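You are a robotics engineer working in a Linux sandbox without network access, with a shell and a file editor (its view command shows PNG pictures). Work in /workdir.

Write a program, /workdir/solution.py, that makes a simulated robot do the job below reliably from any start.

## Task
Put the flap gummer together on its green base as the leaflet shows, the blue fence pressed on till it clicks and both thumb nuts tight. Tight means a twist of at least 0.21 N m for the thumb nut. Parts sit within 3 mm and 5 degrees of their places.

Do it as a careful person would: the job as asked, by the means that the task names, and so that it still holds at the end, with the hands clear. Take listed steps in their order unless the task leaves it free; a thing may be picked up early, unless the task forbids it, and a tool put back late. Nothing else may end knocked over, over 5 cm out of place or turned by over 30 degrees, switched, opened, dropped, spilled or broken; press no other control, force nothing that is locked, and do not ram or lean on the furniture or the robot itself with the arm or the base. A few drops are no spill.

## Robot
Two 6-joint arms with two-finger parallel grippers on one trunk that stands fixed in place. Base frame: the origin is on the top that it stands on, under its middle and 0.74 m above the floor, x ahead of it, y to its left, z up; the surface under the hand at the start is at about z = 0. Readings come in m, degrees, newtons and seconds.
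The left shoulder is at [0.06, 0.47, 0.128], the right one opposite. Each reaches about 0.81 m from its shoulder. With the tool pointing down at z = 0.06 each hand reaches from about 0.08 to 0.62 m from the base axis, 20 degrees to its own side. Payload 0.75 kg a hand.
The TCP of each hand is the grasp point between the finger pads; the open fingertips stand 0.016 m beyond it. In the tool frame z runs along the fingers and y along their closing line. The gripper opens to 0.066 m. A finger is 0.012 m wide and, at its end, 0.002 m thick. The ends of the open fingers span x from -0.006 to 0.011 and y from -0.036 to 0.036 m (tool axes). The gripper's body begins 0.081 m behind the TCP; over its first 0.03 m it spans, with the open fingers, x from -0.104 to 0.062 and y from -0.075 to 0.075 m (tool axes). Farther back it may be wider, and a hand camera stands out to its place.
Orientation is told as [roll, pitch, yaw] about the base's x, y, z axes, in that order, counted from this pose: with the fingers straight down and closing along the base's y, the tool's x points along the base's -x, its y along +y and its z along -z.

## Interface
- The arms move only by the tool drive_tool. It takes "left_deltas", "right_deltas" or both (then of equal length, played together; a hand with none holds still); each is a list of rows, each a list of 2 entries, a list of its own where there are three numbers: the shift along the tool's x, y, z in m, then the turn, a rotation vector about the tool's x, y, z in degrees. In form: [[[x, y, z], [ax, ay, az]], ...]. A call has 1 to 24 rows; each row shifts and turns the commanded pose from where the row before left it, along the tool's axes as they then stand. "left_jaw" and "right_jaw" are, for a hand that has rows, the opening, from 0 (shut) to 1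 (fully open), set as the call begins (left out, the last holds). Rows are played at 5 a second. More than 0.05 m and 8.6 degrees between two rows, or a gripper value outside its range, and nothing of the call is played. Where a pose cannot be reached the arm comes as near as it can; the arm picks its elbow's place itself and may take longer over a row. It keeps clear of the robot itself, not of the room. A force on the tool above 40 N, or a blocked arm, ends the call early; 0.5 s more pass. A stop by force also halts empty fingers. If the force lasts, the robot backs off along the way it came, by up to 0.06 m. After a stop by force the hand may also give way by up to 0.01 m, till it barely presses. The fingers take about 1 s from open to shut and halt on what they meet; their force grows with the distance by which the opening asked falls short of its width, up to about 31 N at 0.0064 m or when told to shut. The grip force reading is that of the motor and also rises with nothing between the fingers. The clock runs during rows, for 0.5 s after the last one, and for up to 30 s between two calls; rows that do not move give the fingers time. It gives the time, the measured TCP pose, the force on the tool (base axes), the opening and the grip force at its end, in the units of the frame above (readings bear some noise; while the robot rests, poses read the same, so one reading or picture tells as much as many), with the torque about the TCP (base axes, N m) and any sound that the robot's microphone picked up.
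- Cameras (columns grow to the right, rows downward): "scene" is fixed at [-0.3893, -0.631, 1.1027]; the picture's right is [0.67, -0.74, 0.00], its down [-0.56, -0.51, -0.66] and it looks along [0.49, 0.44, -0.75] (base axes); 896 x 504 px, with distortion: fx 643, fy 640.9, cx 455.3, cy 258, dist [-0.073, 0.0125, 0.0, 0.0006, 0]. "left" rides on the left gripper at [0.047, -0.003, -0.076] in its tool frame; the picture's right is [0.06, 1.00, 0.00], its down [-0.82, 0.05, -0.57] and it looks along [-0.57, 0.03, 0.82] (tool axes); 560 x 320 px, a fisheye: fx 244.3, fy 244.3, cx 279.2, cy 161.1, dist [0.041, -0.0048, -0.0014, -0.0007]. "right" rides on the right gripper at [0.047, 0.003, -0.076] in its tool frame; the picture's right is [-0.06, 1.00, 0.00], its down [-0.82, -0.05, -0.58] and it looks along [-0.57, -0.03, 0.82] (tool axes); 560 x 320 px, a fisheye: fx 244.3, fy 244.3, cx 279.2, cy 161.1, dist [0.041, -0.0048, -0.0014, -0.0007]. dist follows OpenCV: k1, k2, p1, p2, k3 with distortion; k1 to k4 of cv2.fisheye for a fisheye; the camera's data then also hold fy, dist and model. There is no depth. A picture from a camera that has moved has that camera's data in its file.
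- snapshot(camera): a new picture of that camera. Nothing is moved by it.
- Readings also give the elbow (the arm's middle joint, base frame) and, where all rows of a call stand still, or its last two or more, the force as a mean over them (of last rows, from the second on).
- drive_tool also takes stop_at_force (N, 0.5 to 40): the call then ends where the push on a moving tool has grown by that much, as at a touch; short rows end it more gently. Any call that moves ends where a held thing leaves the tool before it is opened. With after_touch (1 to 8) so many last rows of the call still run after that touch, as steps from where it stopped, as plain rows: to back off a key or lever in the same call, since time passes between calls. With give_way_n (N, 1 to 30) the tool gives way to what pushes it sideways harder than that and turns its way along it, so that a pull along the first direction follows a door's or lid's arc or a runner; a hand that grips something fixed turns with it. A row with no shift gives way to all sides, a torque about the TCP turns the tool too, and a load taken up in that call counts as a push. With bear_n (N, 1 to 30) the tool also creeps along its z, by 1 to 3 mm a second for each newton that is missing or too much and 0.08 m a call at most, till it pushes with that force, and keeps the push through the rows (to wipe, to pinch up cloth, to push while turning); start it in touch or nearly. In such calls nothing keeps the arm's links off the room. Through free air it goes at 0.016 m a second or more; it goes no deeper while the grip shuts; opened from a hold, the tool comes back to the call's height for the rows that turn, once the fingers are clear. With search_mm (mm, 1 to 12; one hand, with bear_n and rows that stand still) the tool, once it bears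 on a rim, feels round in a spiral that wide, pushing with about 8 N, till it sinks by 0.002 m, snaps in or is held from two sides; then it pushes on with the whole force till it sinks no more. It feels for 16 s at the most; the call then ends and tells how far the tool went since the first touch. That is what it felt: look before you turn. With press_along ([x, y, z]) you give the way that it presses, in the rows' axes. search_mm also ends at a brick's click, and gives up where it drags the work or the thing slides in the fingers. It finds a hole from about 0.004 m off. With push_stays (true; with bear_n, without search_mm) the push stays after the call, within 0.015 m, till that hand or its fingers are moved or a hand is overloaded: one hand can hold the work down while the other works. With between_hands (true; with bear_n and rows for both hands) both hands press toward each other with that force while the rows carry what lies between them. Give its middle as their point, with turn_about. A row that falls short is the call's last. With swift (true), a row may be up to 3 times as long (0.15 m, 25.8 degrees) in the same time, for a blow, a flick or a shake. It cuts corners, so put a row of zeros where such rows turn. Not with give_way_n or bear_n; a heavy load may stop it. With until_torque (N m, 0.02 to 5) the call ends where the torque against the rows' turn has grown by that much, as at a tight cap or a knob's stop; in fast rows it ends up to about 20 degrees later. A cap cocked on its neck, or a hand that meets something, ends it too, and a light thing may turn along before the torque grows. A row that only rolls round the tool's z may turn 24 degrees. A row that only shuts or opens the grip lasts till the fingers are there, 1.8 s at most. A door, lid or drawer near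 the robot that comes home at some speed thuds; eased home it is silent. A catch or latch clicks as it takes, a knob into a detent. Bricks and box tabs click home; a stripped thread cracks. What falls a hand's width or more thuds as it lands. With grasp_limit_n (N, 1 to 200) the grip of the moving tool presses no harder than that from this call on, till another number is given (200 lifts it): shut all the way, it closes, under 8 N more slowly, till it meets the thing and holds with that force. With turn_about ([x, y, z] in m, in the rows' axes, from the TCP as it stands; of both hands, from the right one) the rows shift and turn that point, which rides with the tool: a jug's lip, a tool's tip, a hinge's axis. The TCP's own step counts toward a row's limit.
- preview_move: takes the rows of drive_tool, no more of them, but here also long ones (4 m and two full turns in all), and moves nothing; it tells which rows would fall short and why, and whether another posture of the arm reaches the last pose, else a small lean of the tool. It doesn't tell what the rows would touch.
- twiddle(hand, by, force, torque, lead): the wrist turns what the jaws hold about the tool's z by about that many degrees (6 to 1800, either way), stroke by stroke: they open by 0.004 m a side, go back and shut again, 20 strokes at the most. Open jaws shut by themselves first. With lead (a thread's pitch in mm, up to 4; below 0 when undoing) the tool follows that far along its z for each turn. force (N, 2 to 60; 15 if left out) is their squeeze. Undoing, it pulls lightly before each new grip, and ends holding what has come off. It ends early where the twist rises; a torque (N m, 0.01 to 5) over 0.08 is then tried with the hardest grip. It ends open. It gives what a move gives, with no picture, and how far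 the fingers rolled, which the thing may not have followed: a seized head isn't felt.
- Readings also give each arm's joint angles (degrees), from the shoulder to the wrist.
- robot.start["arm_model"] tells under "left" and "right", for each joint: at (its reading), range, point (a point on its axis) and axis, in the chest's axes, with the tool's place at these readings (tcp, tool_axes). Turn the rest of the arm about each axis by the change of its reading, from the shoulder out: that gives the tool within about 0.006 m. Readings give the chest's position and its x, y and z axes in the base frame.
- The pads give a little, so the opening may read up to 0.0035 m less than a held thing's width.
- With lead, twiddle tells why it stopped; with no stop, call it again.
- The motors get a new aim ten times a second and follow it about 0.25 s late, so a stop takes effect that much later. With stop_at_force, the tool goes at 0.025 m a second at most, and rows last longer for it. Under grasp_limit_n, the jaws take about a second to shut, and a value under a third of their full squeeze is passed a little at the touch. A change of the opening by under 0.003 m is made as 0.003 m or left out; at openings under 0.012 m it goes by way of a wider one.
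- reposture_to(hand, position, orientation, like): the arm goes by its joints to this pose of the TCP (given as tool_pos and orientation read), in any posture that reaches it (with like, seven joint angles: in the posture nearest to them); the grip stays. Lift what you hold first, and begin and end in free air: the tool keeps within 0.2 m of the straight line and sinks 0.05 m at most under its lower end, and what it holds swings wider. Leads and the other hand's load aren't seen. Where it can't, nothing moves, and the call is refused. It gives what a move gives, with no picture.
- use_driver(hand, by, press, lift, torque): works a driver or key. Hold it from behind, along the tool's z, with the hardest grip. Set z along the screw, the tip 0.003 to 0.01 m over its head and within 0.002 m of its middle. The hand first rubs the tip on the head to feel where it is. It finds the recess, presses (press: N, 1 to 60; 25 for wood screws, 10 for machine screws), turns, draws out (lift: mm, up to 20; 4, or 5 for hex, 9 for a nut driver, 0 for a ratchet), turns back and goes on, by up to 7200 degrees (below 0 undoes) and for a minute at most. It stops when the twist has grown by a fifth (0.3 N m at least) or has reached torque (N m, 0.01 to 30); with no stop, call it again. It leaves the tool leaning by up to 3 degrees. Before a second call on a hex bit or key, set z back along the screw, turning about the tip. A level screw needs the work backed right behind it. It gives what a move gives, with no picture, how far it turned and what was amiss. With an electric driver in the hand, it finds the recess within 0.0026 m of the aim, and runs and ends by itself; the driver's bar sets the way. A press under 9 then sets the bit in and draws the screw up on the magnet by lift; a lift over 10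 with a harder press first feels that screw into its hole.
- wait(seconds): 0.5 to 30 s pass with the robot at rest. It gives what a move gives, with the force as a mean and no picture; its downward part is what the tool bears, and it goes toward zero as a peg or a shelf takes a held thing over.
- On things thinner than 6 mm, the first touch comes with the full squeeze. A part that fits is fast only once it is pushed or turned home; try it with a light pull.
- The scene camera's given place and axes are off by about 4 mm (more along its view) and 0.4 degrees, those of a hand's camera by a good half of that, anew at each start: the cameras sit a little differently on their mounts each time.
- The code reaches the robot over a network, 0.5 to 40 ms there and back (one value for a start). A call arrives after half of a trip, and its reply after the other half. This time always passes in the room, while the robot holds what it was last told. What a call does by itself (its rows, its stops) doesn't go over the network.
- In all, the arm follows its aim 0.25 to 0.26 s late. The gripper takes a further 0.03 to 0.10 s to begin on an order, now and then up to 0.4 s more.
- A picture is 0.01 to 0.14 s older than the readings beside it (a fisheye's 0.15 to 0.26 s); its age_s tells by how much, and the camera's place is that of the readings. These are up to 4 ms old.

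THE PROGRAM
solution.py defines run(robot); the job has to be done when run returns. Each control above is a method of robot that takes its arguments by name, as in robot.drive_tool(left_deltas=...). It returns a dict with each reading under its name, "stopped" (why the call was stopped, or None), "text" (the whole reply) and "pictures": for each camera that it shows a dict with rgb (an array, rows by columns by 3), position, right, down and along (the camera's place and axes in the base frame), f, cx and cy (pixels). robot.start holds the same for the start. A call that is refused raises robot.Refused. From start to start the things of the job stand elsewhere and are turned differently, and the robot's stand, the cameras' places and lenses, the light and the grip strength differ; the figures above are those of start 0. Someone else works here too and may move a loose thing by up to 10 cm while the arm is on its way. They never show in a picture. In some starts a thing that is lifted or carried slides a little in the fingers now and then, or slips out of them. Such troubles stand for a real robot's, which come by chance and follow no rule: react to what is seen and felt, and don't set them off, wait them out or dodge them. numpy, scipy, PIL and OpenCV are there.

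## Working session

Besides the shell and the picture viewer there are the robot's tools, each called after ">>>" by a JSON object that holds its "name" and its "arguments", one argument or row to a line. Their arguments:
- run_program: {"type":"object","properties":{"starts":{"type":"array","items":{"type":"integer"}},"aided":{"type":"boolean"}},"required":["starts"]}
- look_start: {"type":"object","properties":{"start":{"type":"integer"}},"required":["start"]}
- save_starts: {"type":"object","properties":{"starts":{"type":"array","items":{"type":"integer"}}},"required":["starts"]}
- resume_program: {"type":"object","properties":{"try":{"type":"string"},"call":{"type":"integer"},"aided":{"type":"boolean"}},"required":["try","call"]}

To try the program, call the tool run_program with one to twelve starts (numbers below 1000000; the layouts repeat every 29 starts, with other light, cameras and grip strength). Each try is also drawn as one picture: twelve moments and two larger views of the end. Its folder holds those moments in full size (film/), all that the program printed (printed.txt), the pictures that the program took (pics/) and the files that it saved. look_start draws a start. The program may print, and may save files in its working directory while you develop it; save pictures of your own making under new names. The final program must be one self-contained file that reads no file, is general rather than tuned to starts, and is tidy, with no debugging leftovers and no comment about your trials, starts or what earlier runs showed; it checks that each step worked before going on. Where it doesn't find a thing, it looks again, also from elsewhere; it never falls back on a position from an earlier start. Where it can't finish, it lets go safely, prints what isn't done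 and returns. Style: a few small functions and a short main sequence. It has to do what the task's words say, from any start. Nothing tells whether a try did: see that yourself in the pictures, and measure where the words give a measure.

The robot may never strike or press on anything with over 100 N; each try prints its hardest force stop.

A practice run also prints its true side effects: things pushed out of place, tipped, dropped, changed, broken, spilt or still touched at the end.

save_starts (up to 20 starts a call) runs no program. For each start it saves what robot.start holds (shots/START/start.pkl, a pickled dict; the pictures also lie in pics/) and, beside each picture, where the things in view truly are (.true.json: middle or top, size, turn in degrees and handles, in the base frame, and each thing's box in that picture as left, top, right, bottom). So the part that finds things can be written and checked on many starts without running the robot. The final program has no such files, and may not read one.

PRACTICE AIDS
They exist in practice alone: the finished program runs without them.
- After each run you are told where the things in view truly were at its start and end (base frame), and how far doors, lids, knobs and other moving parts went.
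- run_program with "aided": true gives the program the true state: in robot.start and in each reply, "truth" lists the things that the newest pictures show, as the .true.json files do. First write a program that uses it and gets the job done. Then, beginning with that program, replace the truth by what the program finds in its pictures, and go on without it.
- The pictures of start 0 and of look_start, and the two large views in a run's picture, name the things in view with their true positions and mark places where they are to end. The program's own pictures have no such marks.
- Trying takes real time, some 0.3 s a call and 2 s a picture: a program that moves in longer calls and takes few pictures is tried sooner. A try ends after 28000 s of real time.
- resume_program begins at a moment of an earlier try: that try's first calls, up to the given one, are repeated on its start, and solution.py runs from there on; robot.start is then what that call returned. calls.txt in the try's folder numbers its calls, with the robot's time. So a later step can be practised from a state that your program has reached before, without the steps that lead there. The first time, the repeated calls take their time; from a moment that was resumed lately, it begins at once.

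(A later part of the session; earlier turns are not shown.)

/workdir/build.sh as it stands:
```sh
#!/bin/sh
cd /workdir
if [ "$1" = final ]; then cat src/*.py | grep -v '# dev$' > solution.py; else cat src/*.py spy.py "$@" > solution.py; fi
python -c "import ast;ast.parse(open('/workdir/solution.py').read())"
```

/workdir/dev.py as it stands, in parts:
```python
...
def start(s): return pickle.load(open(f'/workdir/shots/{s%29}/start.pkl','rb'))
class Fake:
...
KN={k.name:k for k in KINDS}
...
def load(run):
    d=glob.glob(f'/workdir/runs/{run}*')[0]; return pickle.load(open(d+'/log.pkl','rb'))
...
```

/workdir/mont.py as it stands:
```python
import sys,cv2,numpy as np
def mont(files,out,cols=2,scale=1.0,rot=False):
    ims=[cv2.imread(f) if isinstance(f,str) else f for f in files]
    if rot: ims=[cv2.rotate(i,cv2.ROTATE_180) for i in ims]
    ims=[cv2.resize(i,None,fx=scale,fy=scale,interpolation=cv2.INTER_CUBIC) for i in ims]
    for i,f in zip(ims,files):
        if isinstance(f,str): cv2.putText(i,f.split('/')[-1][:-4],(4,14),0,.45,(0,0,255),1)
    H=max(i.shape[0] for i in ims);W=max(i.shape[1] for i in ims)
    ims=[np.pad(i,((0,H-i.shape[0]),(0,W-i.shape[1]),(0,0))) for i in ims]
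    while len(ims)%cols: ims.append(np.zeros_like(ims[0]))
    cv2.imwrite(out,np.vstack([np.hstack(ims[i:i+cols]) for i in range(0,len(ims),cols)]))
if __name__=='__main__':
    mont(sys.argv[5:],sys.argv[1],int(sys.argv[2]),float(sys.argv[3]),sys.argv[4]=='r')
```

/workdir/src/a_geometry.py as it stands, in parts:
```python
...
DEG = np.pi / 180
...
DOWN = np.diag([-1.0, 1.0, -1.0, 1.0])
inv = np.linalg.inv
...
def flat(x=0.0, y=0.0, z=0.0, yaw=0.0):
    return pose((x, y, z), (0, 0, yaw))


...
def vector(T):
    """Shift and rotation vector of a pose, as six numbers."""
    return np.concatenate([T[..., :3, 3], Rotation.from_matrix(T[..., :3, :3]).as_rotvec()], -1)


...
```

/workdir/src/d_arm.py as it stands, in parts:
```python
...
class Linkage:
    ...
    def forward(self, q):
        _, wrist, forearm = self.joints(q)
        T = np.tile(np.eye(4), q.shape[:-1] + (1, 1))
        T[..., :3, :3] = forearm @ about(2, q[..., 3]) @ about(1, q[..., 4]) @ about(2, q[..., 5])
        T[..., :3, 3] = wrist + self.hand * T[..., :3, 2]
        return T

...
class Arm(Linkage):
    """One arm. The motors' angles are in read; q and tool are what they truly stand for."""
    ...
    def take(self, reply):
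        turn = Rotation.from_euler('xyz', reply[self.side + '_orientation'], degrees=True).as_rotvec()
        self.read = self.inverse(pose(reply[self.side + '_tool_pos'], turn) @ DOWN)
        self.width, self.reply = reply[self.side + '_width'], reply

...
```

```bash
cd /workdir && cat > t.py <<'EOF'
from dev import *
for run,lo in (('010_start6',30),('010_start1',58)):
    st,log=load(run); rb=Fake(st); arms={h:Arm(rb,h) for h in('left','right')}
    for n,(name,kw,r) in enumerate(log):
        if name=='snapshot': continue
        side='left' if 'left_deltas' in kw else 'right'
        if isinstance(r,str): print(n,r,kw); continue
        a=arms[side]; a.take(r)
        print(n,side,len(kw[side+'_deltas']),'t',r['t'],r[side+'_tool_pos'],(a.read/DEG).round(1),r[side+'_joint angles'],r[side+'_contact_force'],r['stopped'],[k for k in r if 'short' in k or 'reach' in k])
    print(log[-1][2]['text'] if not isinstance(log[-1][2],str) else log[-3][2]['text'])
EOF
python t.py | cut -c1-330
```

```text
0 right 10 t 2.9 [0.3295, -0.4115, 0.25] [11.4 -4.5 91.3  1.1 93.1 55.9] [11.4, -15.7, 0.0, 102.5, 1.2, 93.2, 55.8] [3.9, 0.5, 1.3] None []
1 left 14 t 6.2 [0.2685, 0.1069, 0.2291] [-60.3  22.9  63.4   0.4  93.6  39.4] [60.3, 11.7, 0.0, 74.6, -0.4, 93.7, -39.5] [-2.6, 5.6, -1.5] None []
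3 left 16 t 10.3 [0.2619, 0.1077, 0.2302] [-60.3  23.1  63.   -1.2  95.2 -80.1] [60.3, 11.8, 0.0, 74.3, 1.2, 95.2, 80.1] [-0.4, 1.2, -0.4] None []
5 left 8 t 12.7 [0.1429, 0.1433, 0.2305] [-75.1   7.4  82.8  -1.2  90.4 -40.1] [75.1, -3.8, 0.0, 94.0, 1.2, 90.5, 40.0] [1.5, -5.3, 2.6] None []
7 left 22 t 17.9 [0.347, 0.173, 0.2295] [-45.3  22.7  63.8  -1.5  94.8 159. ] [45.2, 11.4, 0.0, 75.0, 1.6, 94.8, -159.0] [-4.2, 3.8, -3.2] None []
9 left 17 t 22.1 [0.3227, 0.4039, 0.2511] [-12.6  -5.2  91.8  -2.1  93.7  57.4] [12.6, -16.4, 0.0, 103.0, 2.0, 93.7, -57.4] [3.4, -1.7, 2.8] None []
10 right 13 t 25.2 [0.1667, -0.0666, 0.2309] [75.3 22.7 63.5 -0.3 93.9 40.5] [75.3, 11.4, 0.0, 74.7, -0.3, 93.9, 40.4] [-1.1, -3.8, -2.1] None []
12 right 10 t 28.0 [0.268, -0.1084, 0.232] [ 61.7  23.5  62.1  -3.4  95.6 -40.2] [61.7, 12.3, 0.0, 73.4, -3.4, 95.6, -40.3] [-2.0, -4.1, -2.3] None []
14 right 11 t 31.1 [0.2687, -0.1084, 0.232] [  61.6   23.5   62.2   -3.3   95.4 -121.2] [61.6, 12.3, 0.0, 73.3, -3.4, 95.4, -121.3] [-0.6, -0.2, -0.6] None []
16 right 16 t 35.1 [0.2319, -0.1781, 0.2316] [61.5  7.6 82.4 -3.3 90.6 -1.6] [61.5, -3.5, 0.0, 93.6, -3.3, 90.6, -1.6] [1.6, 3.8, 1.7] None []
18 right 5 t 36.9 [0.2469, -0.2928, 0.2338] [ 45.8  -7.8  97.4  -3.   90.8 -41.9] [45.8, -19.0, 0.0, 108.6, -3.0, 90.8, -41.8] [0.4, 3.0, 2.2] None []
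20 right 4 t 38.3 [0.3305, -0.4148, 0.2502] [ 13.2  -3.7  90.6  -2.4  94.2 -42.5] [13.3, -14.9, 0.0, 101.8, -2.4, 94.3, -42.5] [-3.1, -0.7, -3.4] None []
21 left 3 t 39.5 [0.3092, 0.3993, 0.2326] [-14.3  -7.5  97.3  -2.   90.5  39.6] [14.3, -18.7, 0.0, 108.5, 2.0, 90.6, -39.7] [3.7, -0.1, 2.1] None []
23 left 6 t 41.3 [0.417, 0.2585, 0.2326] [-29.8  23.   62.7  -1.8  95.4  39.1] [29.8, 11.8, 0.0, 73.8, 1.8, 95.5, -39.1] [-5.2, 3.2, -2.7] None []
25 left 17 t 45.3 [0.1445, 0.1421, 0.2314] [-75.    7.8  82.2  -0.9  90.8 118.4] [75.0, -3.4, 0.0, 93.4, 0.9, 90.9, -118.5] [1.9, -4.7, 1.4] None []
27 left 16 t 49.1 [0.3256, 0.4062, 0.2513] [-12.3  -4.3  90.9  -1.7  94.4  56.6] [12.3, -15.5, 0.0, 102.1, 1.7, 94.5, -56.7] [4.2, -1.1, 2.0] None []
28 right 7 t 51.1 [0.3887, -0.3877, 0.2303] [ 15.4   8.   82.2  -2.3  90.9 -82. ] [15.4, -3.2, 0.0, 93.4, -2.3, 90.9, -82.1] [-3.8, -0.4, -1.5] None []
30 right 9 t 53.5 [0.477, -0.4733, 0.2246] [   0.6   23.8   63.1   -2.2   94.8 -162. ] [0.6, 12.6, 0.0, 74.3, -2.2, 94.8, -162.1] [-4.5, 0.9, -1.5] None []
32 left 6 t 55.4 [0.3099, 0.5331, 0.2311] [ 16.   -7.3  97.5  -2.4  90.9 119.6] [-16.0, -18.5, 0.0, 108.7, 2.4, 90.9, -119.6] [3.0, -0.1, 1.8] None []
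34 left 20 t 60.0 [0.1212, 0.2211, 0.2286] [ -75.4   -7.5   98.1   -1.    90.4 -121.2] [75.4, -18.8, 0.0, 109.3, 1.0, 90.4, 121.1] [0.1, 2.9, -1.0] None []
36 left 8 t 60.8 [0.1191, 0.2072, 0.2306] [ -76.7   -5.    95.5   -0.9   90.6 -119. ] [76.7, -16.2, 0.0, 106.6, 0.9, 90.7, 118.9] [-0.7, 3.8, -2.9] None ['left hand out of reach, approached as far as the arm can']
38 left 15 t 63.7 [0.2042, 0.5384, 0.2382] [ 27.6 -25.8 109.3  -1.8  98.1 -35.5] [-27.7, -37.0, 0.0, 120.4, 1.9, 98.2, 35.4] [-0.9, -0.3, -0.4] stopped in row 11 (left hand): the force on the tool passed its limit at 49 N (the readings are from after the stop); the commanded pose is now the measured one []
t: 63.7
left_tool_pos: [0.2042, 0.5384, 0.2382]
left_orientation: [-0.6, 2.3, 62.9]
left_contact_force: [-0.9, -0.3, -0.4]
left_wrist_torque: [0.13, -0.03, -0.11]
left_width: 0.0659
left_grasp_force: 0.0
left_joint angles: [-27.7, -37.0, 0.0, 120.4, 1.9, 98.2, 35.4]
left_elbow: [-0.0579, 0.4079, 0.4029]
right_tool_pos: [0.478, -0.4736, 0.2249]
right_orientation: [2.5, -0.9, 162.4]
right_contact_force: [1.1, 0.1, 1.4]
right_wrist_torque: [0.0, 0.01, -0.04]
right_width: 0.0659
right_grasp_force: 0.0
right_joint angles: [0.5, 12.7, 0.0, 74.1, -2.1, 94.8, -162.1]
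right_elbow: [0.1841, -0.4691, 0.408]
left joints allow a turn about the tool's z of: [210.0, -140.0]
chest position: [0.0001, 0.0001, 0.1281]
chest axes: [[1.0, 0.0, 0.0], [0.0, 1.0, 0.0], [0.0, 0.0, 1.0]]
stops so far: 1, the hardest at 49 N
stopped in row 11 (left hand): the force on the tool passed its limit at 49 N (the readings are from after the stop); the commanded pose is now the measured one
0 left 14 t 3.7 [0.2305, 0.1775, 0.23] [-59.8   7.1  83.2   0.1  89.4  39.8] [59.8, -4.1, 0.0, 94.5, -0.1, 89.5, -39.8] [3.5, -3.7, 1.8] None []
2 left 9 t 6.3 [0.1672, 0.0746, 0.2303] [-75.2  22.9  63.3   0.7  96.2 -39.9] [75.2, 11.6, 0.0, 74.6, -0.7, 96.2, 39.8] [-0.5, 5.5, -3.0] None []
4 left 19 t 11.0 [0.2658, 0.112, 0.2315] [-60.2  23.4  62.3   0.1  96.5 120. ] [60.2, 12.2, 0.0, 73.5, -0.1, 96.5, -120.0] [0.8, -2.0, 1.5] None []
6 left 5 t 12.7 [0.2951, 0.2369, 0.2303] [-44.8   7.1  83.2   0.1  91.5 160.2] [44.8, -4.2, 0.0, 94.5, -0.1, 91.5, -160.2] [2.8, -2.9, 0.8] None []
8 left 17 t 17.1 [0.3206, 0.4104, 0.251] [-12.6  -4.7  91.3  -0.4  95.4  57.9] [12.6, -15.9, 0.0, 102.5, 0.3, 95.4, -57.8] [3.3, -2.2, 1.6] None []
9 right 14 t 20.5 [0.2686, -0.1083, 0.2272] [ 60.5  23.   63.7  -1.   93.8 -39.4] [60.5, 11.8, 0.0, 74.9, -1.0, 93.8, -39.4] [-3.8, -4.8, -2.4] None []
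11 right 11 t 23.4 [0.2612, -0.1078, 0.2273] [  60.1   23.3   63.3    1.8   95.1 -120.7] [60.1, 12.0, 0.0, 74.6, 1.8, 95.1, -120.7] [1.5, 3.4, 1.0] None []
13 right 5 t 25.2 [0.141, -0.1465, 0.2277] [ 74.7   7.2  83.6   1.9  90.6 -81. ] [74.8, -4.0, 0.0, 94.8, 1.9, 90.7, -80.9] [2.0, 4.9, 2.2] None []
15 right 16 t 29.2 [0.1603, -0.0696, 0.2253] [74.9 23.3 63.8  2.  95.2 38.6] [75.0, 12.1, 0.0, 74.9, 2.0, 95.3, 38.5] [-1.2, -4.7, -1.9] None []
17 right 8 t 31.6 [0.2349, -0.2858, 0.2328] [ 44.7  -8.4  98.1   2.2  90.7 -41.1] [44.7, -19.7, 0.0, 109.3, 2.2, 90.7, -41.1] [2.3, 3.1, 2.2] None []
19 right 5 t 33.2 [0.3199, -0.4008, 0.2495] [ 12.8  -5.2  92.1   2.8  94.  -40.2] [12.9, -16.4, 0.0, 103.3, 2.8, 94.1, -40.2] [-2.3, -0.4, -2.2] None []
20 left 3 t 34.4 [0.3047, 0.407, 0.2312] [-14.1  -7.9  97.9  -0.4  91.5  40.7] [14.1, -19.1, 0.0, 109.1, 0.3, 91.6, -40.7] [2.4, -0.5, 1.5] None []
22 left 9 t 36.8 [0.3906, 0.471, 0.2268] [  0.4   7.5  83.5  -0.5  91.6 119.9] [-0.5, -3.8, 0.0, 94.7, 0.5, 91.6, -119.9] [-3.4, -0.7, -2.0] None []
24 left 15 t 39.8 [0.14, 0.15, 0.2296] [-76.3   7.1  83.4   0.6  91.8 -49.5] [76.3, -4.2, 0.0, 94.6, -0.6, 91.8, 49.4] [-0.1, 4.1, -2.3] None ['left hand out of reach, approached as far as the arm can']
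26 left 11 t 42.7 [0.4698, 0.3372, 0.2458] [-17.9  28.4  52.3  -0.1 102.3 -37.9] [17.9, 17.2, 0.0, 63.5, 0.1, 102.4, 37.8] [-6.2, 2.7, -3.0] None []
27 right 7 t 44.6 [0.3808, -0.3787, 0.2321] [ 14.2   6.7  83.4   2.7  90.5 -81.5] [14.3, -4.5, 0.0, 94.6, 2.7, 90.6, -81.5] [-3.7, -1.3, -1.8] None []
29 left 2 t 45.6 [0.4736, 0.3361, 0.2444] [-17.9  29.3  51.2  -0.  102.6 -26.7] [17.9, 18.1, 0.0, 62.4, 0.0, 102.6, 26.7] [-6.4, 1.4, -3.2] None []
30 right 12 t 48.1 [0.1166, -0.2071, 0.2318] [76.2 -5.1 95.4  2.1 90.8 17.5] [76.3, -16.3, 0.0, 106.6, 2.1, 90.9, 17.4] [1.9, 3.8, 1.3] None ['right hand out of reach, approached as far as the arm can']
32 left 2 t 49.2 [0.4739, 0.335, 0.2436] [-18.   29.4  51.3  -0.1 102.4 -15.7] [18.0, 18.2, 0.0, 62.5, 0.2, 102.5, 15.7] [4.7, -1.4, 1.3] None []
33 right 13 t 52.3 [0.4848, -0.2024, 0.232] [ 30.9  46.4  25.7   3.4 109.3  32.7] [30.9, 35.2, 0.0, 36.8, 3.4, 109.4, 32.7] [-8.1, -4.6, -4.8] None []
35 right 5 t 53.9 [0.4095, -0.3544, 0.2499] [16.3 13.4 72.1  3.7 95.1 29. ] [16.3, 2.2, 0.0, 83.3, 3.8, 95.1, 29.0] [4.5, 1.3, 1.9] None []
36 left 6 t 55.2 [0.5471, 0.3296, 0.2413] [-16.   57.7   2.4  -0.1 123.2 -24.8] [16.0, 46.7, 0.0, 13.2, 0.2, 123.5, 24.8] [-2.5, -0.4, -0.4] None ['left hand out of reach, approached as far as the arm can']
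38 right 1 t 56.0 [0.4082, -0.3546, 0.2495] [16.2 13.3 72.2  3.8 95.3 25.3] [16.2, 2.1, 0.0, 83.5, 3.8, 95.3, 25.3] [-1.5, 0.0, -0.5] None []
39 left 9 t 58.4 [0.2921, 0.1408, 0.2477] [-54.8  22.1  61.    0.   99.8 -58.8] [54.8, 10.9, 0.0, 72.3, 0.0, 99.8, 58.7] [4.3, -5.4, 2.8] None []
41 right 1 t 59.3 [0.4072, -0.3552, 0.2497] [16.2 13.3 72.2  3.8 95.6 21.9] [16.2, 2.1, 0.0, 83.4, 3.8, 95.6, 21.9] [-1.1, 0.4, -0.9] None []
42 left 24 t 63.6 [0.1183, 0.2349, 0.2629] [-76.4  -9.6  93.3   0.5  97.7  67.5] [76.5, -20.9, 0.0, 104.6, -0.6, 97.7, -67.5] [1.0, -2.5, 3.1] None ['left hand out of reach, approached as far as the arm can']
43 left 7 t 64.3 [0.1176, 0.2352, 0.2624] [-76.6  -9.7  93.5   0.5  97.6  68.3] [76.6, -20.9, 0.0, 104.7, -0.5, 97.7, -68.4] [1.2, -3.3, 2.0] None ['left hand out of reach, approached as far as the arm can']
45 right 1 t 65.2 [0.4069, -0.3557, 0.2501] [16.2 13.3 72.2  3.8 95.7 18.2] [16.2, 2.1, 0.0, 83.4, 3.8, 95.8, 18.1] [-1.6, -0.4, -0.7] None []
46 left 24 t 70.7 [0.1346, 0.2834, 0.2634] [ -68.3  -17.5   99.2    0.1   99.3 -114. ] [68.4, -28.8, 0.0, 110.5, -0.1, 99.4, 114.2] [0.3, -1.7, 1.2] None []
47 left 9 t 73.0 [0.1383, 0.2989, 0.2637] [ -65.5  -20.   100.8    0.1  100.2 -175. ] [65.5, -31.2, 0.0, 112.0, -0.1, 100.1, 175.0] [1.1, -2.3, 1.9] None []
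49 right 1 t 73.8 [0.4092, -0.3552, 0.2498] [16.1 13.3 72.2  3.8 95.  14.5] [16.1, 2.0, 0.0, 83.5, 3.8, 95.1, 14.5] [4.7, 2.3, 2.1] None []
50 left 12 t 74.8 [0.1448, 0.3487, 0.2646] [ -54.4  -27.7  105.1   -0.5  103.3 -175.1] [54.4, -39.0, 0.0, 116.4, 0.5, 103.3, 175.1] [0.4, -2.1, 1.8] None ['left hand out of reach, approached as far as the arm can']
52 left 12 t 77.8 [0.1319, 0.2254, 0.2813] [ -73.3   -6.6   87.2   -0.3  101.1 -104.5] [73.4, -17.9, 0.0, 98.5, 0.4, 101.1, 104.5] [-0.8, 3.5, -3.2] None []
53 right 8 t 79.9 [0.2464, -0.2218, 0.2307] [ 51.2   2.4  88.3   2.8  90.  102.2] [51.2, -8.9, 0.0, 99.6, 2.9, 90.0, 102.2] [3.8, 3.8, 1.7] None []
55 left 1 t 80.8 [0.1319, 0.2249, 0.281] [ -73.4   -6.3   87.    -0.3  101.3 -104.1] [73.4, -17.5, 0.0, 98.2, 0.4, 101.3, 104.2] [1.6, -2.1, 1.0] None []
56 right 8 t 82.5 [0.1435, -0.0848, 0.2394] [ 76.6  19.1  66.8   2.2  95.6 104.5] [76.6, 7.9, 0.0, 77.9, 2.3, 95.7, 104.4] [-1.0, -5.0, -2.6] None ['right hand out of reach, approached as far as the arm can']
58 right 14 t 85.9 [0.4171, -0.4248, 0.2558] [ 5.  12.4 72.2  4.  96.6 47.6] [5.0, 1.1, 0.0, 83.5, 4.1, 96.6, 47.6] [5.0, -0.1, 2.1] None []
59 left 14 t 89.2 [0.2505, 0.145, 0.2629] [-59.6  16.6  65.5   0.1 100.1   9.8] [59.7, 5.4, 0.0, 76.7, -0.1, 100.2, -9.8] [-2.7, 3.8, -2.3] None []
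61 left 12 t 90.7 [0.1644, 0.0352, 0.2639] [-76.7  33.   41.7   0.5 107.8  12.4] [76.7, 21.8, 0.0, 52.9, -0.5, 107.9, -12.3] [-2.2, 7.8, -3.5] None ['left hand out of reach, approached as far as the arm can']
63 left 17 t 94.8 [0.0853, 0.5106, 0.2625] [ 59.8 -46.3 112.2  -0.5 115.5 139. ] [-59.8, -57.6, 0.0, 123.4, 0.4, 115.5, -139.1] [1.8, -0.2, 1.9] None []
65 left 9 t 113.1 [0.2286, 0.302, 0.1147] [-42.5  -9.7 122.4  -3.2  63.7  21.6] [42.5, -20.9, 0.0, 133.6, 3.2, 63.7, -21.6] [-1.5, 2.7, -1.0] None []
67 refused: row 1 steps farther than a row can; nothing moved {'left_deltas': [[[0.015587301030920098, -0.10452103043319391, -0.023450748681583228], [-2.7806763279457476, -1.2362921534020321, -24.161227688299693]], [[-0.0032583038137032894, 0.005647574462228355, 0.00410225436985906], [0.13376376037090554, 0.02367711011435774, 1.
t: 113.1
left_tool_pos: [0.2286, 0.302, 0.1147]
left_orientation: [-1.4, -4.4, -62.7]
left_contact_force: [-1.5, 2.7, -1.0]
left_wrist_torque: [0.06, 0.04, 0.0]
left_width: 0.0661
left_grasp_force: 0.0
left_joint angles: [42.5, -20.9, 0.0, 133.6, 3.2, 63.7, -21.6]
left_elbow: [0.0219, 0.505, 0.4299]
right_tool_pos: [0.4156, -0.4253, 0.2563]
right_orientation: [2.0, 3.8, -42.1]
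right_contact_force: [2.1, 0.1, 0.1]
right_wrist_torque: [-0.07, 0.0, -0.03]
right_width: 0.0661
right_grasp_force: 0.1
right_joint angles: [4.9, 0.8, 0.0, 83.9, 4.2, 96.6, 47.4]
right_elbow: [0.123, -0.465, 0.427]
left joints allow a turn about the tool's z of: [150.0, -190.0]
chest position: [-0.0002, 0.0001, 0.1281]
chest axes: [[1.0, 0.0, 0.0], [0.0, 1.0, 0.0], [0.0, 0.0, 1.0]]
```

View /workdir/runs/010_start6/film.png

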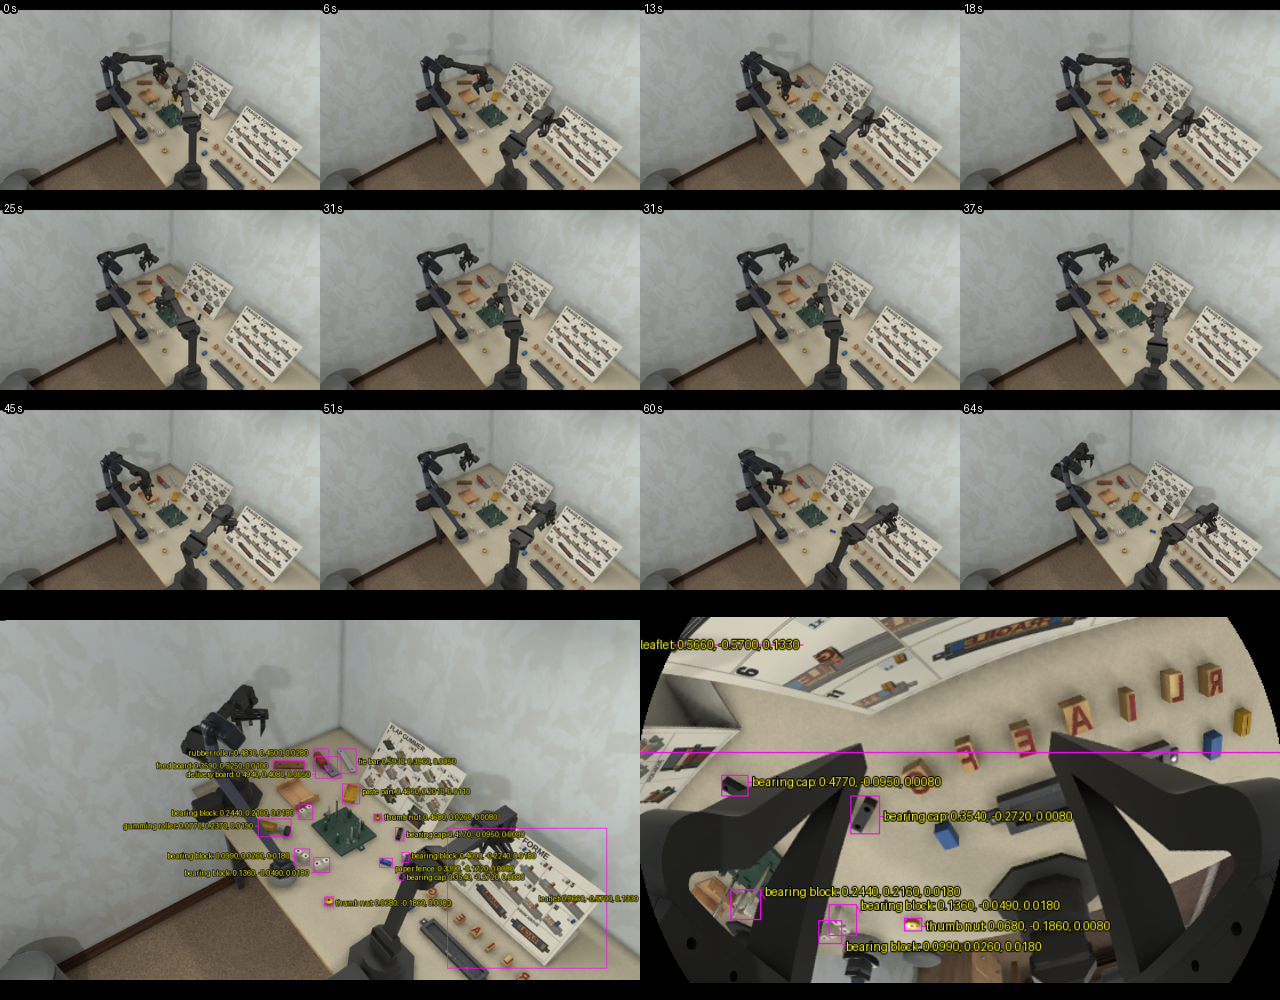

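```bash
cd /workdir && cat > t.py <<'EOF'
from dev import *
st,log=load('010_start6')
for h in('left','right'): print(st['arm_model'][h]['range'], st['arm_model'][h]['at'])
r=log[36][2]; print(r['text']); print({k:v for k,v in r.items() if 'reach' in k})
import glob
mx={'left':0,'right':0}
for d in glob.glob('runs/00[4-9]*/log.pkl'):
    L=pickle.load(open(d,'rb'))
    if isinstance(L,tuple): rs=[x[2] for x in L[1] if isinstance(x[2],dict)]
    else: rs=[l['r'] for l in L if isinstance(l,dict) and 'r' in l]
    for r in rs:
        for h in mx:
            if h+'_joint angles' in r: mx[h]=max(mx[h],r[h+'_joint angles'][0])
print(mx)
EOF
python t.py | cut -c1-330
```

```text
[[-175.0, 175.0], [-104.0, 70.0], [0.0, 0.0], [2.0, 178.0], [-175.0, 175.0], [-105.0, 126.0], [-175.0, 175.0]] [49.58, 3.4, 0.0, 78.42, 0.01, 99.38, 49.41]
[[-175.0, 175.0], [-104.0, 70.0], [0.0, 0.0], [2.0, 178.0], [-175.0, 175.0], [-105.0, 126.0], [-175.0, 175.0]] [61.23, 22.8, 0.0, 50.89, 0.05, 107.57, 60.78]
t: 60.8
left_tool_pos: [0.1191, 0.2072, 0.2306]
left_orientation: [1.4, 0.2, 42.3]
left_contact_force: [-0.7, 3.8, -2.9]
left_wrist_torque: [-0.06, 0.05, 0.09]
left_width: 0.0659
left_grasp_force: 0.1
left_joint angles: [76.7, -16.2, 0.0, 106.6, 0.9, 90.7, 118.9]
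left_elbow: [0.054, 0.4962, 0.4328]
left hand out of reach, approached as far as the arm can: row 1 (row 1: the arm would meet the robot's body; short by 0.011 m and 3.0 degrees)
right_tool_pos: [0.4778, -0.4735, 0.2249]
right_orientation: [2.5, -0.9, 162.4]
right_contact_force: [-2.6, -0.1, -1.8]
right_wrist_torque: [-0.01, 0.03, -0.03]
right_width: 0.0659
right_grasp_force: 0.0
right_joint angles: [0.5, 12.6, 0.0, 74.2, -2.1, 94.8, -162.1]
right_elbow: [0.1841, -0.4691, 0.408]
left joints allow a turn about the tool's z of: [290.0, -50.0]
chest position: [0.0001, 0.0001, 0.1281]
chest axes: [[1.0, 0.0, 0.0], [0.0, 1.0, 0.0], [0.0, 0.0, 1.0]]
{'left hand out of reach, approached as far as the arm can': "row 1 (row 1: the arm would meet the robot's body; short by 0.011 m and 3.0 degrees)"}
{'left': 76.9, 'right': 74.9}
```

```bash
cd /workdir && cat > x4.py <<'EOF'

def run(robot):
    a = Arm(robot, 'left')
    out = []
    def preview(poses):
        P = [a.forward(a.read), *poses]
        rows = [[d[:3].tolist(), (d[3:] / DEG).tolist()] for d in (vector(inv(x) @ y) for x, y in zip(P, P[1:]))]
        return robot.preview_move(left_deltas=rows)
    for z in (0.015, 0.08, 0.15, 0.23):
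        for reach in (0.22, 0.3, 0.4, 0.5):
            for roll in (0, 180 - 15):
                sw = [60, 70, 74, 78, 82, 86, 90, 95, 100, 110]
                poses = [flat(*a.shoulder[:2], 0.25, -50 * DEG) @ flat(reach, yaw=roll / 2 * DEG) @ DOWN] + [flat(*a.shoulder[:2], z, -s * DEG) @ flat(reach, yaw=roll * DEG) @ DOWN for s in sw]
                r = preview(poses)
                out.append((z, reach, roll, r))
    _pickle.dump(out, open('prev.pkl', 'wb'))
    print(out[0][3])
EOF
./build.sh x4.py
```

```text
(no output)
```

>>> {"name": "run_program", "arguments": {
  "starts": [0],
  "aided": true
}}

```text
start 0: the program ran to its end; ended at 1 s after 32 calls; force stops 0; side effects: none; picture: runs/011_start0/film.png
truly, at the start (base frame, m): paste pan middle [0.393, 0.221, 0.011], turned -101.0 degrees; bearing block middle [0.193, -0.211, 0.018], turned -76.0 degrees; bearing block middle [0.434, -0.018, 0.018], turned -172.0 degrees; bearing block middle [0.116, -0.027, 0.018], turned -172.0 degrees; bearing block middle [0.33, -0.198, 0.018], turned 66.0 degrees; gumming roller middle [0.589, 0.28, 0.028], turned -42.0 degrees; rubber roller middle [0.22, 0.276, 0.03], turned -100.0 degrees; feed board middle [0.31, 0.463, 0.01], turned -124.0 degrees; delivery board middle [0.579, 0.281, 0.005], turned -50.0 degrees; bearing cap middle [0.427, -0.218, 0.008], turned 86.0 degrees; bearing cap middle [0.037, -0.179, 0.008], turned -64.0 degrees; tie bar middle [0.498, 0.1, 0.005], turned -96.0 degrees; paper fence middle [0.375, -0.379, 0.008], turned -90.0 degrees; thumb nut middle [0.113, -0.206, 0.008], turned 162.0 degrees; thumb nut middle [0.294, -0.335, 0.008], turned -180.0 degrees; roller rest middle [0.184, 0.282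, 0.018], turned -100.0 degrees
truly, at the end (base frame, m): paste pan middle [0.393, 0.221, 0.011], turned -101.0 degrees; bearing block middle [0.193, -0.211, 0.018], turned -76.0 degrees; bearing block middle [0.434, -0.018, 0.018], turned -172.0 degrees; bearing block middle [0.116, -0.027, 0.018], turned -172.0 degrees; bearing block middle [0.33, -0.198, 0.018], turned 66.0 degrees; gumming roller middle [0.589, 0.28, 0.028], turned -42.0 degrees; rubber roller middle [0.22, 0.276, 0.03], turned -100.0 degrees; feed board middle [0.31, 0.463, 0.01], turned -124.0 degrees; delivery board middle [0.579, 0.281, 0.005], turned -50.0 degrees; bearing cap middle [0.427, -0.218, 0.008], turned 86.0 degrees; bearing cap middle [0.037, -0.179, 0.008], turned -64.0 degrees; tie bar middle [0.498, 0.1, 0.005], turned -96.0 degrees; paper fence middle [0.375, -0.379, 0.008], turned -90.0 degrees; thumb nut middle [0.113, -0.206, 0.008], turned 162.0 degrees; thumb nut middle [0.294, -0.335, 0.008], turned -180.0 degrees; roller rest middle [0.184, 0.282, 0.018], turned -100.0 degrees
om here)", 'left hand would fall short': "row 5, 6, 7, 8, 9, 10, 11 (row 5: the arm would meet the robot's body; short by 0.005 m and 1.0 degrees; no clear posture reaches the last pose from here)", 'truth': [{'name': 'paste pan', 'centre': [0.393, 0.221, 0.011], 'size': [0.1, 0.052, 0.022], 'yaw': -101.0, 'tilt': 0, 'foot_top_z': [0.0, 0.022]}, {'name': 'bearing block', 'centre': [0.193, -0.211, 0.018], 'size': [0.018, 0.056, 0.036], 'yaw': -76.0, 'tilt': 0, 'foot_top_z': [0.0, 0.037]}, {'name': 'bearing block', 'centre': [0.434, -0.018, 0.018], 'size': [0.018, 0.056, 0.036], 'yaw': -172.0, 'tilt': 0, 'foot_top_z': [0.0, 0.037]}, {'name': 'bearing block', 'centre': [0.116, -0.027, 0.018], 'size':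 [0.018, 0.056, 0.036], 'yaw': -172.0, 'tilt': 0, 'foot_top_z': [0.0, 0.037]}, {'name': 'bearing block', 'centre': [0.33, -0.198, 0.018], 'size': [0.018, 0.056, 0.036], 'yaw': 66.0, 'tilt': 0, 'foot_top_z': [0.0, 0.037]}, {'name': 'gumming roller', 'centre': [0.589, 0.28, 0.028], 'size': [0.183, 0.042, 0.042], 'yaw': -42.0, 'tilt': 0, 'foot_top_z': [0.007, 0.049]}, {'name': 'rubber roller', 'centre': [0.22, 0.276, 0.03], 'size': [0.166, 0.036, 0.036], 'yaw': -100.0, 'tilt': 8, 'foot_top_z': [0.01, 0.05]}, {'name': 'feed board', 'centre': [0.31, 0.463, 0.01], 'size': [0.14, 0.048, 0.02], 'yaw': -124.0, 'tilt': 0, 'foot_top_z': [0.0, 0.02]}, {'name': 'delivery board', 'centre': [0.579, 0.281, 0.005], 'size': [0.14, 0.048, 0.01], 'yaw': -50.0, 'tilt': 0, 'foot_top_z': [0.0, 0.01]}, {'name': 'bearing cap', 'centre': [0.427, -0.218, 0.008], 'size': [0.018, 0.056, 0.016], 'yaw': 86.0, 'tilt': 0, 'foot_top_z': [0.0, 0.016]}, {'name': 'bearing cap', 'centre': [0.037, -0.179, 0.008], 'size': [0.018, 0.056, 0.016], 'yaw': -64.0, 'tilt': 0, 'foot_top_z': [0.0, 0.016]}, {'name': 'tie bar', 'centre': [0.498, 0.1, 0.005], 'size': [0.176, 0.024, 0.01], 'yaw': -96.0, 'tilt': 0, 'foot_top_z': [0.0, 0.01]}, {'name': 'paper fence', 'centre': [0.375, -0.379, 0.008], 'size': [0.014, 0.044, 0.016], 'yaw': -90.0, 'tilt': 0, 'foot_top_z': [0.0, 0.016]}, {'name': 'thumb nut', 'centre': [0.113, -0.206, 0.008], 'size': [0.031, 0.031, 0.015], 'yaw': 162.0, 'tilt': 0, 'foot_top_z': [0.0, 0.015]}, {'name': 'thumb nut', 'centre': [0.294, -0.335, 0.008], 'size': [0.031, 0.031, 0.015], 'yaw': -180.0, 'tilt': 0, 'foot_top_z': [0.0, 0.015]}, {'name': 'roller rest', 'centre': [0.184, 0.282, 0.018], 'size': [0.164, 0.12, 0.035], 'yaw': -100.0, 'tilt': 0, 'foot_top_z': [0.0, 0.035]}], 'pictures': {}}
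```

```bash
cd /workdir && python - <<'EOF'
import pickle
for z,reach,roll,r in pickle.load(open('runs/011_start0/prev.pkl','rb')):
    print(z,reach,roll,r.get('left hand would fall short'))
EOF
```

```text
0.015 0.22 0 row 5, 6, 7, 8, 9, 10, 11 (row 5: the arm would meet the robot's body; short by 0.005 m and 1.0 degrees; no clear posture reaches the last pose from here)
0.015 0.22 165 row 5, 6, 7, 8, 9, 10, 11 (row 5: the arm would meet the robot's body; short by 0.006 m and 1.0 degrees; no clear posture reaches the last pose from here)
0.015 0.3 0 row 5, 6, 7, 8, 9, 10, 11 (row 5: the arm would meet the robot's body; short by 0.007 m and 1.0 degrees; no clear posture reaches the last pose from here)
0.015 0.3 165 row 5, 6, 7, 8, 9, 10, 11 (row 5: the arm would meet the robot's body; short by 0.008 m and 1.0 degrees; no clear posture reaches the last pose from here)
0.015 0.4 0 row 5, 6, 7, 8, 9, 10, 11 (row 5: the arm would meet the robot's body; short by 0.008 m and 1.0 degrees; no clear posture reaches the last pose from here)
0.015 0.4 165 row 5, 6, 7, 8, 9, 10, 11 (row 5: the arm would meet the robot's body; short by 0.009 m and 1.0 degrees; no clear posture reaches the last pose from here)
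0.015 0.5 0 row 5, 6, 7, 8, 9, 10, 11 (row 5: the arm would meet the robot's body; short by 0.012 m and 1.0 degrees; no clear posture reaches the last pose from here)
0.015 0.5 165 row 5, 6, 7, 8, 9, 10, 11 (row 5: the arm would meet the robot's body; short by 0.012 m and 1.0 degrees; no clear posture reaches the last pose from here)
0.08 0.22 0 row 5, 6, 7, 8, 9, 10, 11 (row 5: the arm would meet the robot's body; short by 0.005 m and 1.0 degrees; no clear posture reaches the last pose from here)
0.08 0.22 165 row 5, 6, 7, 8, 9, 10, 11 (row 5: the arm would meet the robot's body; short by 0.007 m and 2.0 degrees; no clear posture reaches the last pose from here)
0.08 0.3 0 row 5, 6, 7, 8, 9, 10, 11 (row 5: the arm would meet the robot's body; short by 0.006 m and 1.0 degrees; no clear posture reaches the last pose from here)
0.08 0.3 165 row 5, 6, 7, 8, 9, 10, 11 (row 5: the arm would meet the robot's body; short by 0.008 m and 1.0 degrees; no clear posture reaches the last pose from here)
0.08 0.4 0 row 5, 6, 7, 8, 9, 10, 11 (row 5: the arm would meet the robot's body; short by 0.009 m and 1.0 degrees; no clear posture reaches the last pose from here)
0.08 0.4 165 row 5, 6, 7, 8, 9, 10, 11 (row 5: the arm would meet the robot's body; short by 0.011 m and 1.0 degrees; no clear posture reaches the last pose from here)
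0.08 0.5 0 row 5, 6, 7, 8, 9, 10, 11 (row 5: the arm would meet the robot's body; short by 0.01 m and 1.0 degrees; no clear posture reaches the last pose from here)
0.08 0.5 165 row 5, 6, 7, 8, 9, 10, 11 (row 5: the arm would meet the robot's body; short by 0.013 m and 1.0 degrees; no clear posture reaches the last pose from here)
0.15 0.22 0 row 5, 6, 7, 8, 9, 10, 11 (row 5: the arm would meet the robot's body; short by 0.006 m and 2.0 degrees; no clear posture reaches the last pose from here)
0.15 0.22 165 row 5, 6, 7, 8, 9, 10, 11 (row 5: the arm would meet the robot's body; short by 0.008 m and 2.0 degrees; no clear posture reaches the last pose from here)
0.15 0.3 0 row 5, 6, 7, 8, 9, 10, 11 (row 5: the arm would meet the robot's body; short by 0.008 m and 2.0 degrees; no clear posture reaches the last pose from here)
0.15 0.3 165 row 5, 6, 7, 8, 9, 10, 11 (row 5: the arm would meet the robot's body; short by 0.009 m and 2.0 degrees; no clear posture reaches the last pose from here)
0.15 0.4 0 row 5, 6, 7, 8, 9, 10, 11 (row 5: the arm would meet the robot's body; short by 0.01 m and 2.0 degrees; no clear posture reaches the last pose from here)
0.15 0.4 165 row 5, 6, 7, 8, 9, 10, 11 (row 5: the arm would meet the robot's body; short by 0.011 m and 1.0 degrees; no clear posture reaches the last pose from here)
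0.15 0.5 0 row 5, 6, 7, 8, 9, 10, 11 (row 5: the arm would meet the robot's body; short by 0.012 m and 1.0 degrees; no clear posture reaches the last pose from here)
0.15 0.5 165 row 5, 6, 7, 8, 9, 10, 11 (row 5: the arm would meet the robot's body; short by 0.013 m and 1.0 degrees; no clear posture reaches the last pose from here)
0.23 0.22 0 row 5, 6, 7, 8, 9, 10, 11 (row 5: the arm would meet the robot's body; short by 0.007 m and 2.0 degrees; no clear posture reaches the last pose from here)
0.23 0.22 165 row 5, 6, 7, 8, 9, 10, 11 (row 5: the arm would meet the robot's body; short by 0.008 m and 2.0 degrees; no clear posture reaches the last pose from here)
0.23 0.3 0 row 5, 6, 7, 8, 9, 10, 11 (row 5: the arm would meet the robot's body; short by 0.009 m and 2.0 degrees; no clear posture reaches the last pose from here)
0.23 0.3 165 row 5, 6, 7, 8, 9, 10, 11 (row 5: the arm would meet the robot's body; short by 0.009 m and 2.0 degrees; no clear posture reaches the last pose from here)
0.23 0.4 0 row 5, 6, 7, 8, 9, 10, 11 (row 5: the arm would meet the robot's body; short by 0.011 m and 2.0 degrees; no clear posture reaches the last pose from here)
0.23 0.4 165 row 5, 6, 7, 8, 9, 10, 11 (row 5: the arm would meet the robot's body; short by 0.012 m and 2.0 degrees; no clear posture reaches the last pose from here)
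0.23 0.5 0 row 5, 6, 7, 8, 9, 10, 11 (row 5: the arm would meet the robot's body; short by 0.013 m and 1.0 degrees; no clear posture reaches the last pose from here)
0.23 0.5 165 row 5, 6, 7, 8, 9, 10, 11 (row 5: the arm would meet the robot's body; short by 0.015 m and 2.0 degrees; no clear posture reaches the last pose from here)
```

```bash
cd /workdir && ls shots/3 shots/3/pics; cat > t.py <<'EOF'
from dev import *
a=Arm(Fake(start(0)),'left'); print(a.upper,a.fore,a.hand,a.shoulder)
import pickle
ALL={}
for s in range(29):
    T={}
    for f in glob.glob(f'shots/{s}/pics/*.true.json'):
        j=json.load(open(f)); j=j if isinstance(j,list) else j.get('things',j)
        for t in j:
            if t['name'] in KN: T[(t['name'],round(t['centre'][0],2),round(t['centre'][1],2))]=t
    ALL[s]=list(T.values())
    out=[]
    for t in ALL[s]:
        x,y,z=t['centre']; d=(0.47-abs(y))*np.sin(14.5*DEG)-(x-0.06)*np.cos(14.5*DEG)
        if d>0 and t['name']!='roller rest': out.append(f"{t['name'].split()[-1] if 'roller' not in t['name'] else t['name'][:3]} ({x*1e3:.0f},{y*1e3:.0f}) d={d*1e3:.0f}")
    print(s,len(ALL[s]),'; '.join(out))
pickle.dump(ALL,open('alltruth.pkl','wb'))
EOF
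python t.py
```

```text
shots/3:
pics
start.pkl

shots/3/pics:
000_left.json
000_left.png
000_left.true.json
000_right.json
000_right.png
000_right.true.json
000_scene.json
000_scene.png
000_scene.true.json
0.3058576139317117 0.30001723283838216 0.19975720262358504 [0.06  0.47  0.128]
0 16 block (116,-27) d=57; cap (37,-179) d=95; nut (113,-206) d=15
1 15 block (72,-250) d=43; rub (100,219) d=24; nut (112,-100) d=42
2 16 block (100,14) d=75; block (168,-40) d=3; nut (154,88) d=5
3 15 board (70,273) d=40; fence (118,-234) d=3
4 16 block (159,30) d=14; nut (85,-230) d=36
5 16 block (100,35) d=70; cap (76,-239) d=42; nut (136,-114) d=16
6 16 block (136,-49) d=32; block (99,26) d=73; gum (77,237) d=42; nut (68,-186) d=63
7 15 gum (89,298) d=15; rub (129,10) d=48; cap (100,-103) d=53
8 16 gum (63,167) d=73; fence (149,6) d=30
9 16 pan (59,133) d=85
10 15 block (121,16) d=55; block (140,147) d=3
11 16 block (121,12) d=56; gum (76,273) d=34; nut (57,-141) d=85
12 16 
13 16 block (109,-112) d=42; block (116,75) d=45; gum (105,207) d=22
14 16 pan (123,103) d=31; fence (99,-132) d=47
15 16 block (129,91) d=28; cap (108,-132) d=38
16 16 block (60,-89) d=95; block (112,-3) d=67; block (63,-196) d=66
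17 16 pan (112,141) d=32; block (129,-64) d=35
18 16 block (99,-165) d=39; rub (129,98) d=26; nut (121,-5) d=57; nut (-19,-187) d=147
19 15 block (142,49) d=26
20 15 block (9,-193) d=119; gum (46,252) d=68; rub (179,3) d=2; nut (140,-146) d=4
21 16 block (116,5) d=62; nut (127,-90) d=30
22 15 block (118,214) d=8; nut (66,78) d=92
23 16 block (100,-37) d=70; gum (40,163) d=96; nut (69,-249) d=47
24 15 block (168,29) d=6
25 16 block (110,42) d=59; gum (104,181) d=30; cap (111,-77) d=49; nut (164,49) d=5
26 16 gum (85,242) d=33; fence (95,29) d=77
27 16 block (126,32) d=46; rub (123,122) d=26
28 16 block (135,64) d=29; rub (31,276) d=77; fence (81,-179) d=53; nut (123,-106) d=30
```

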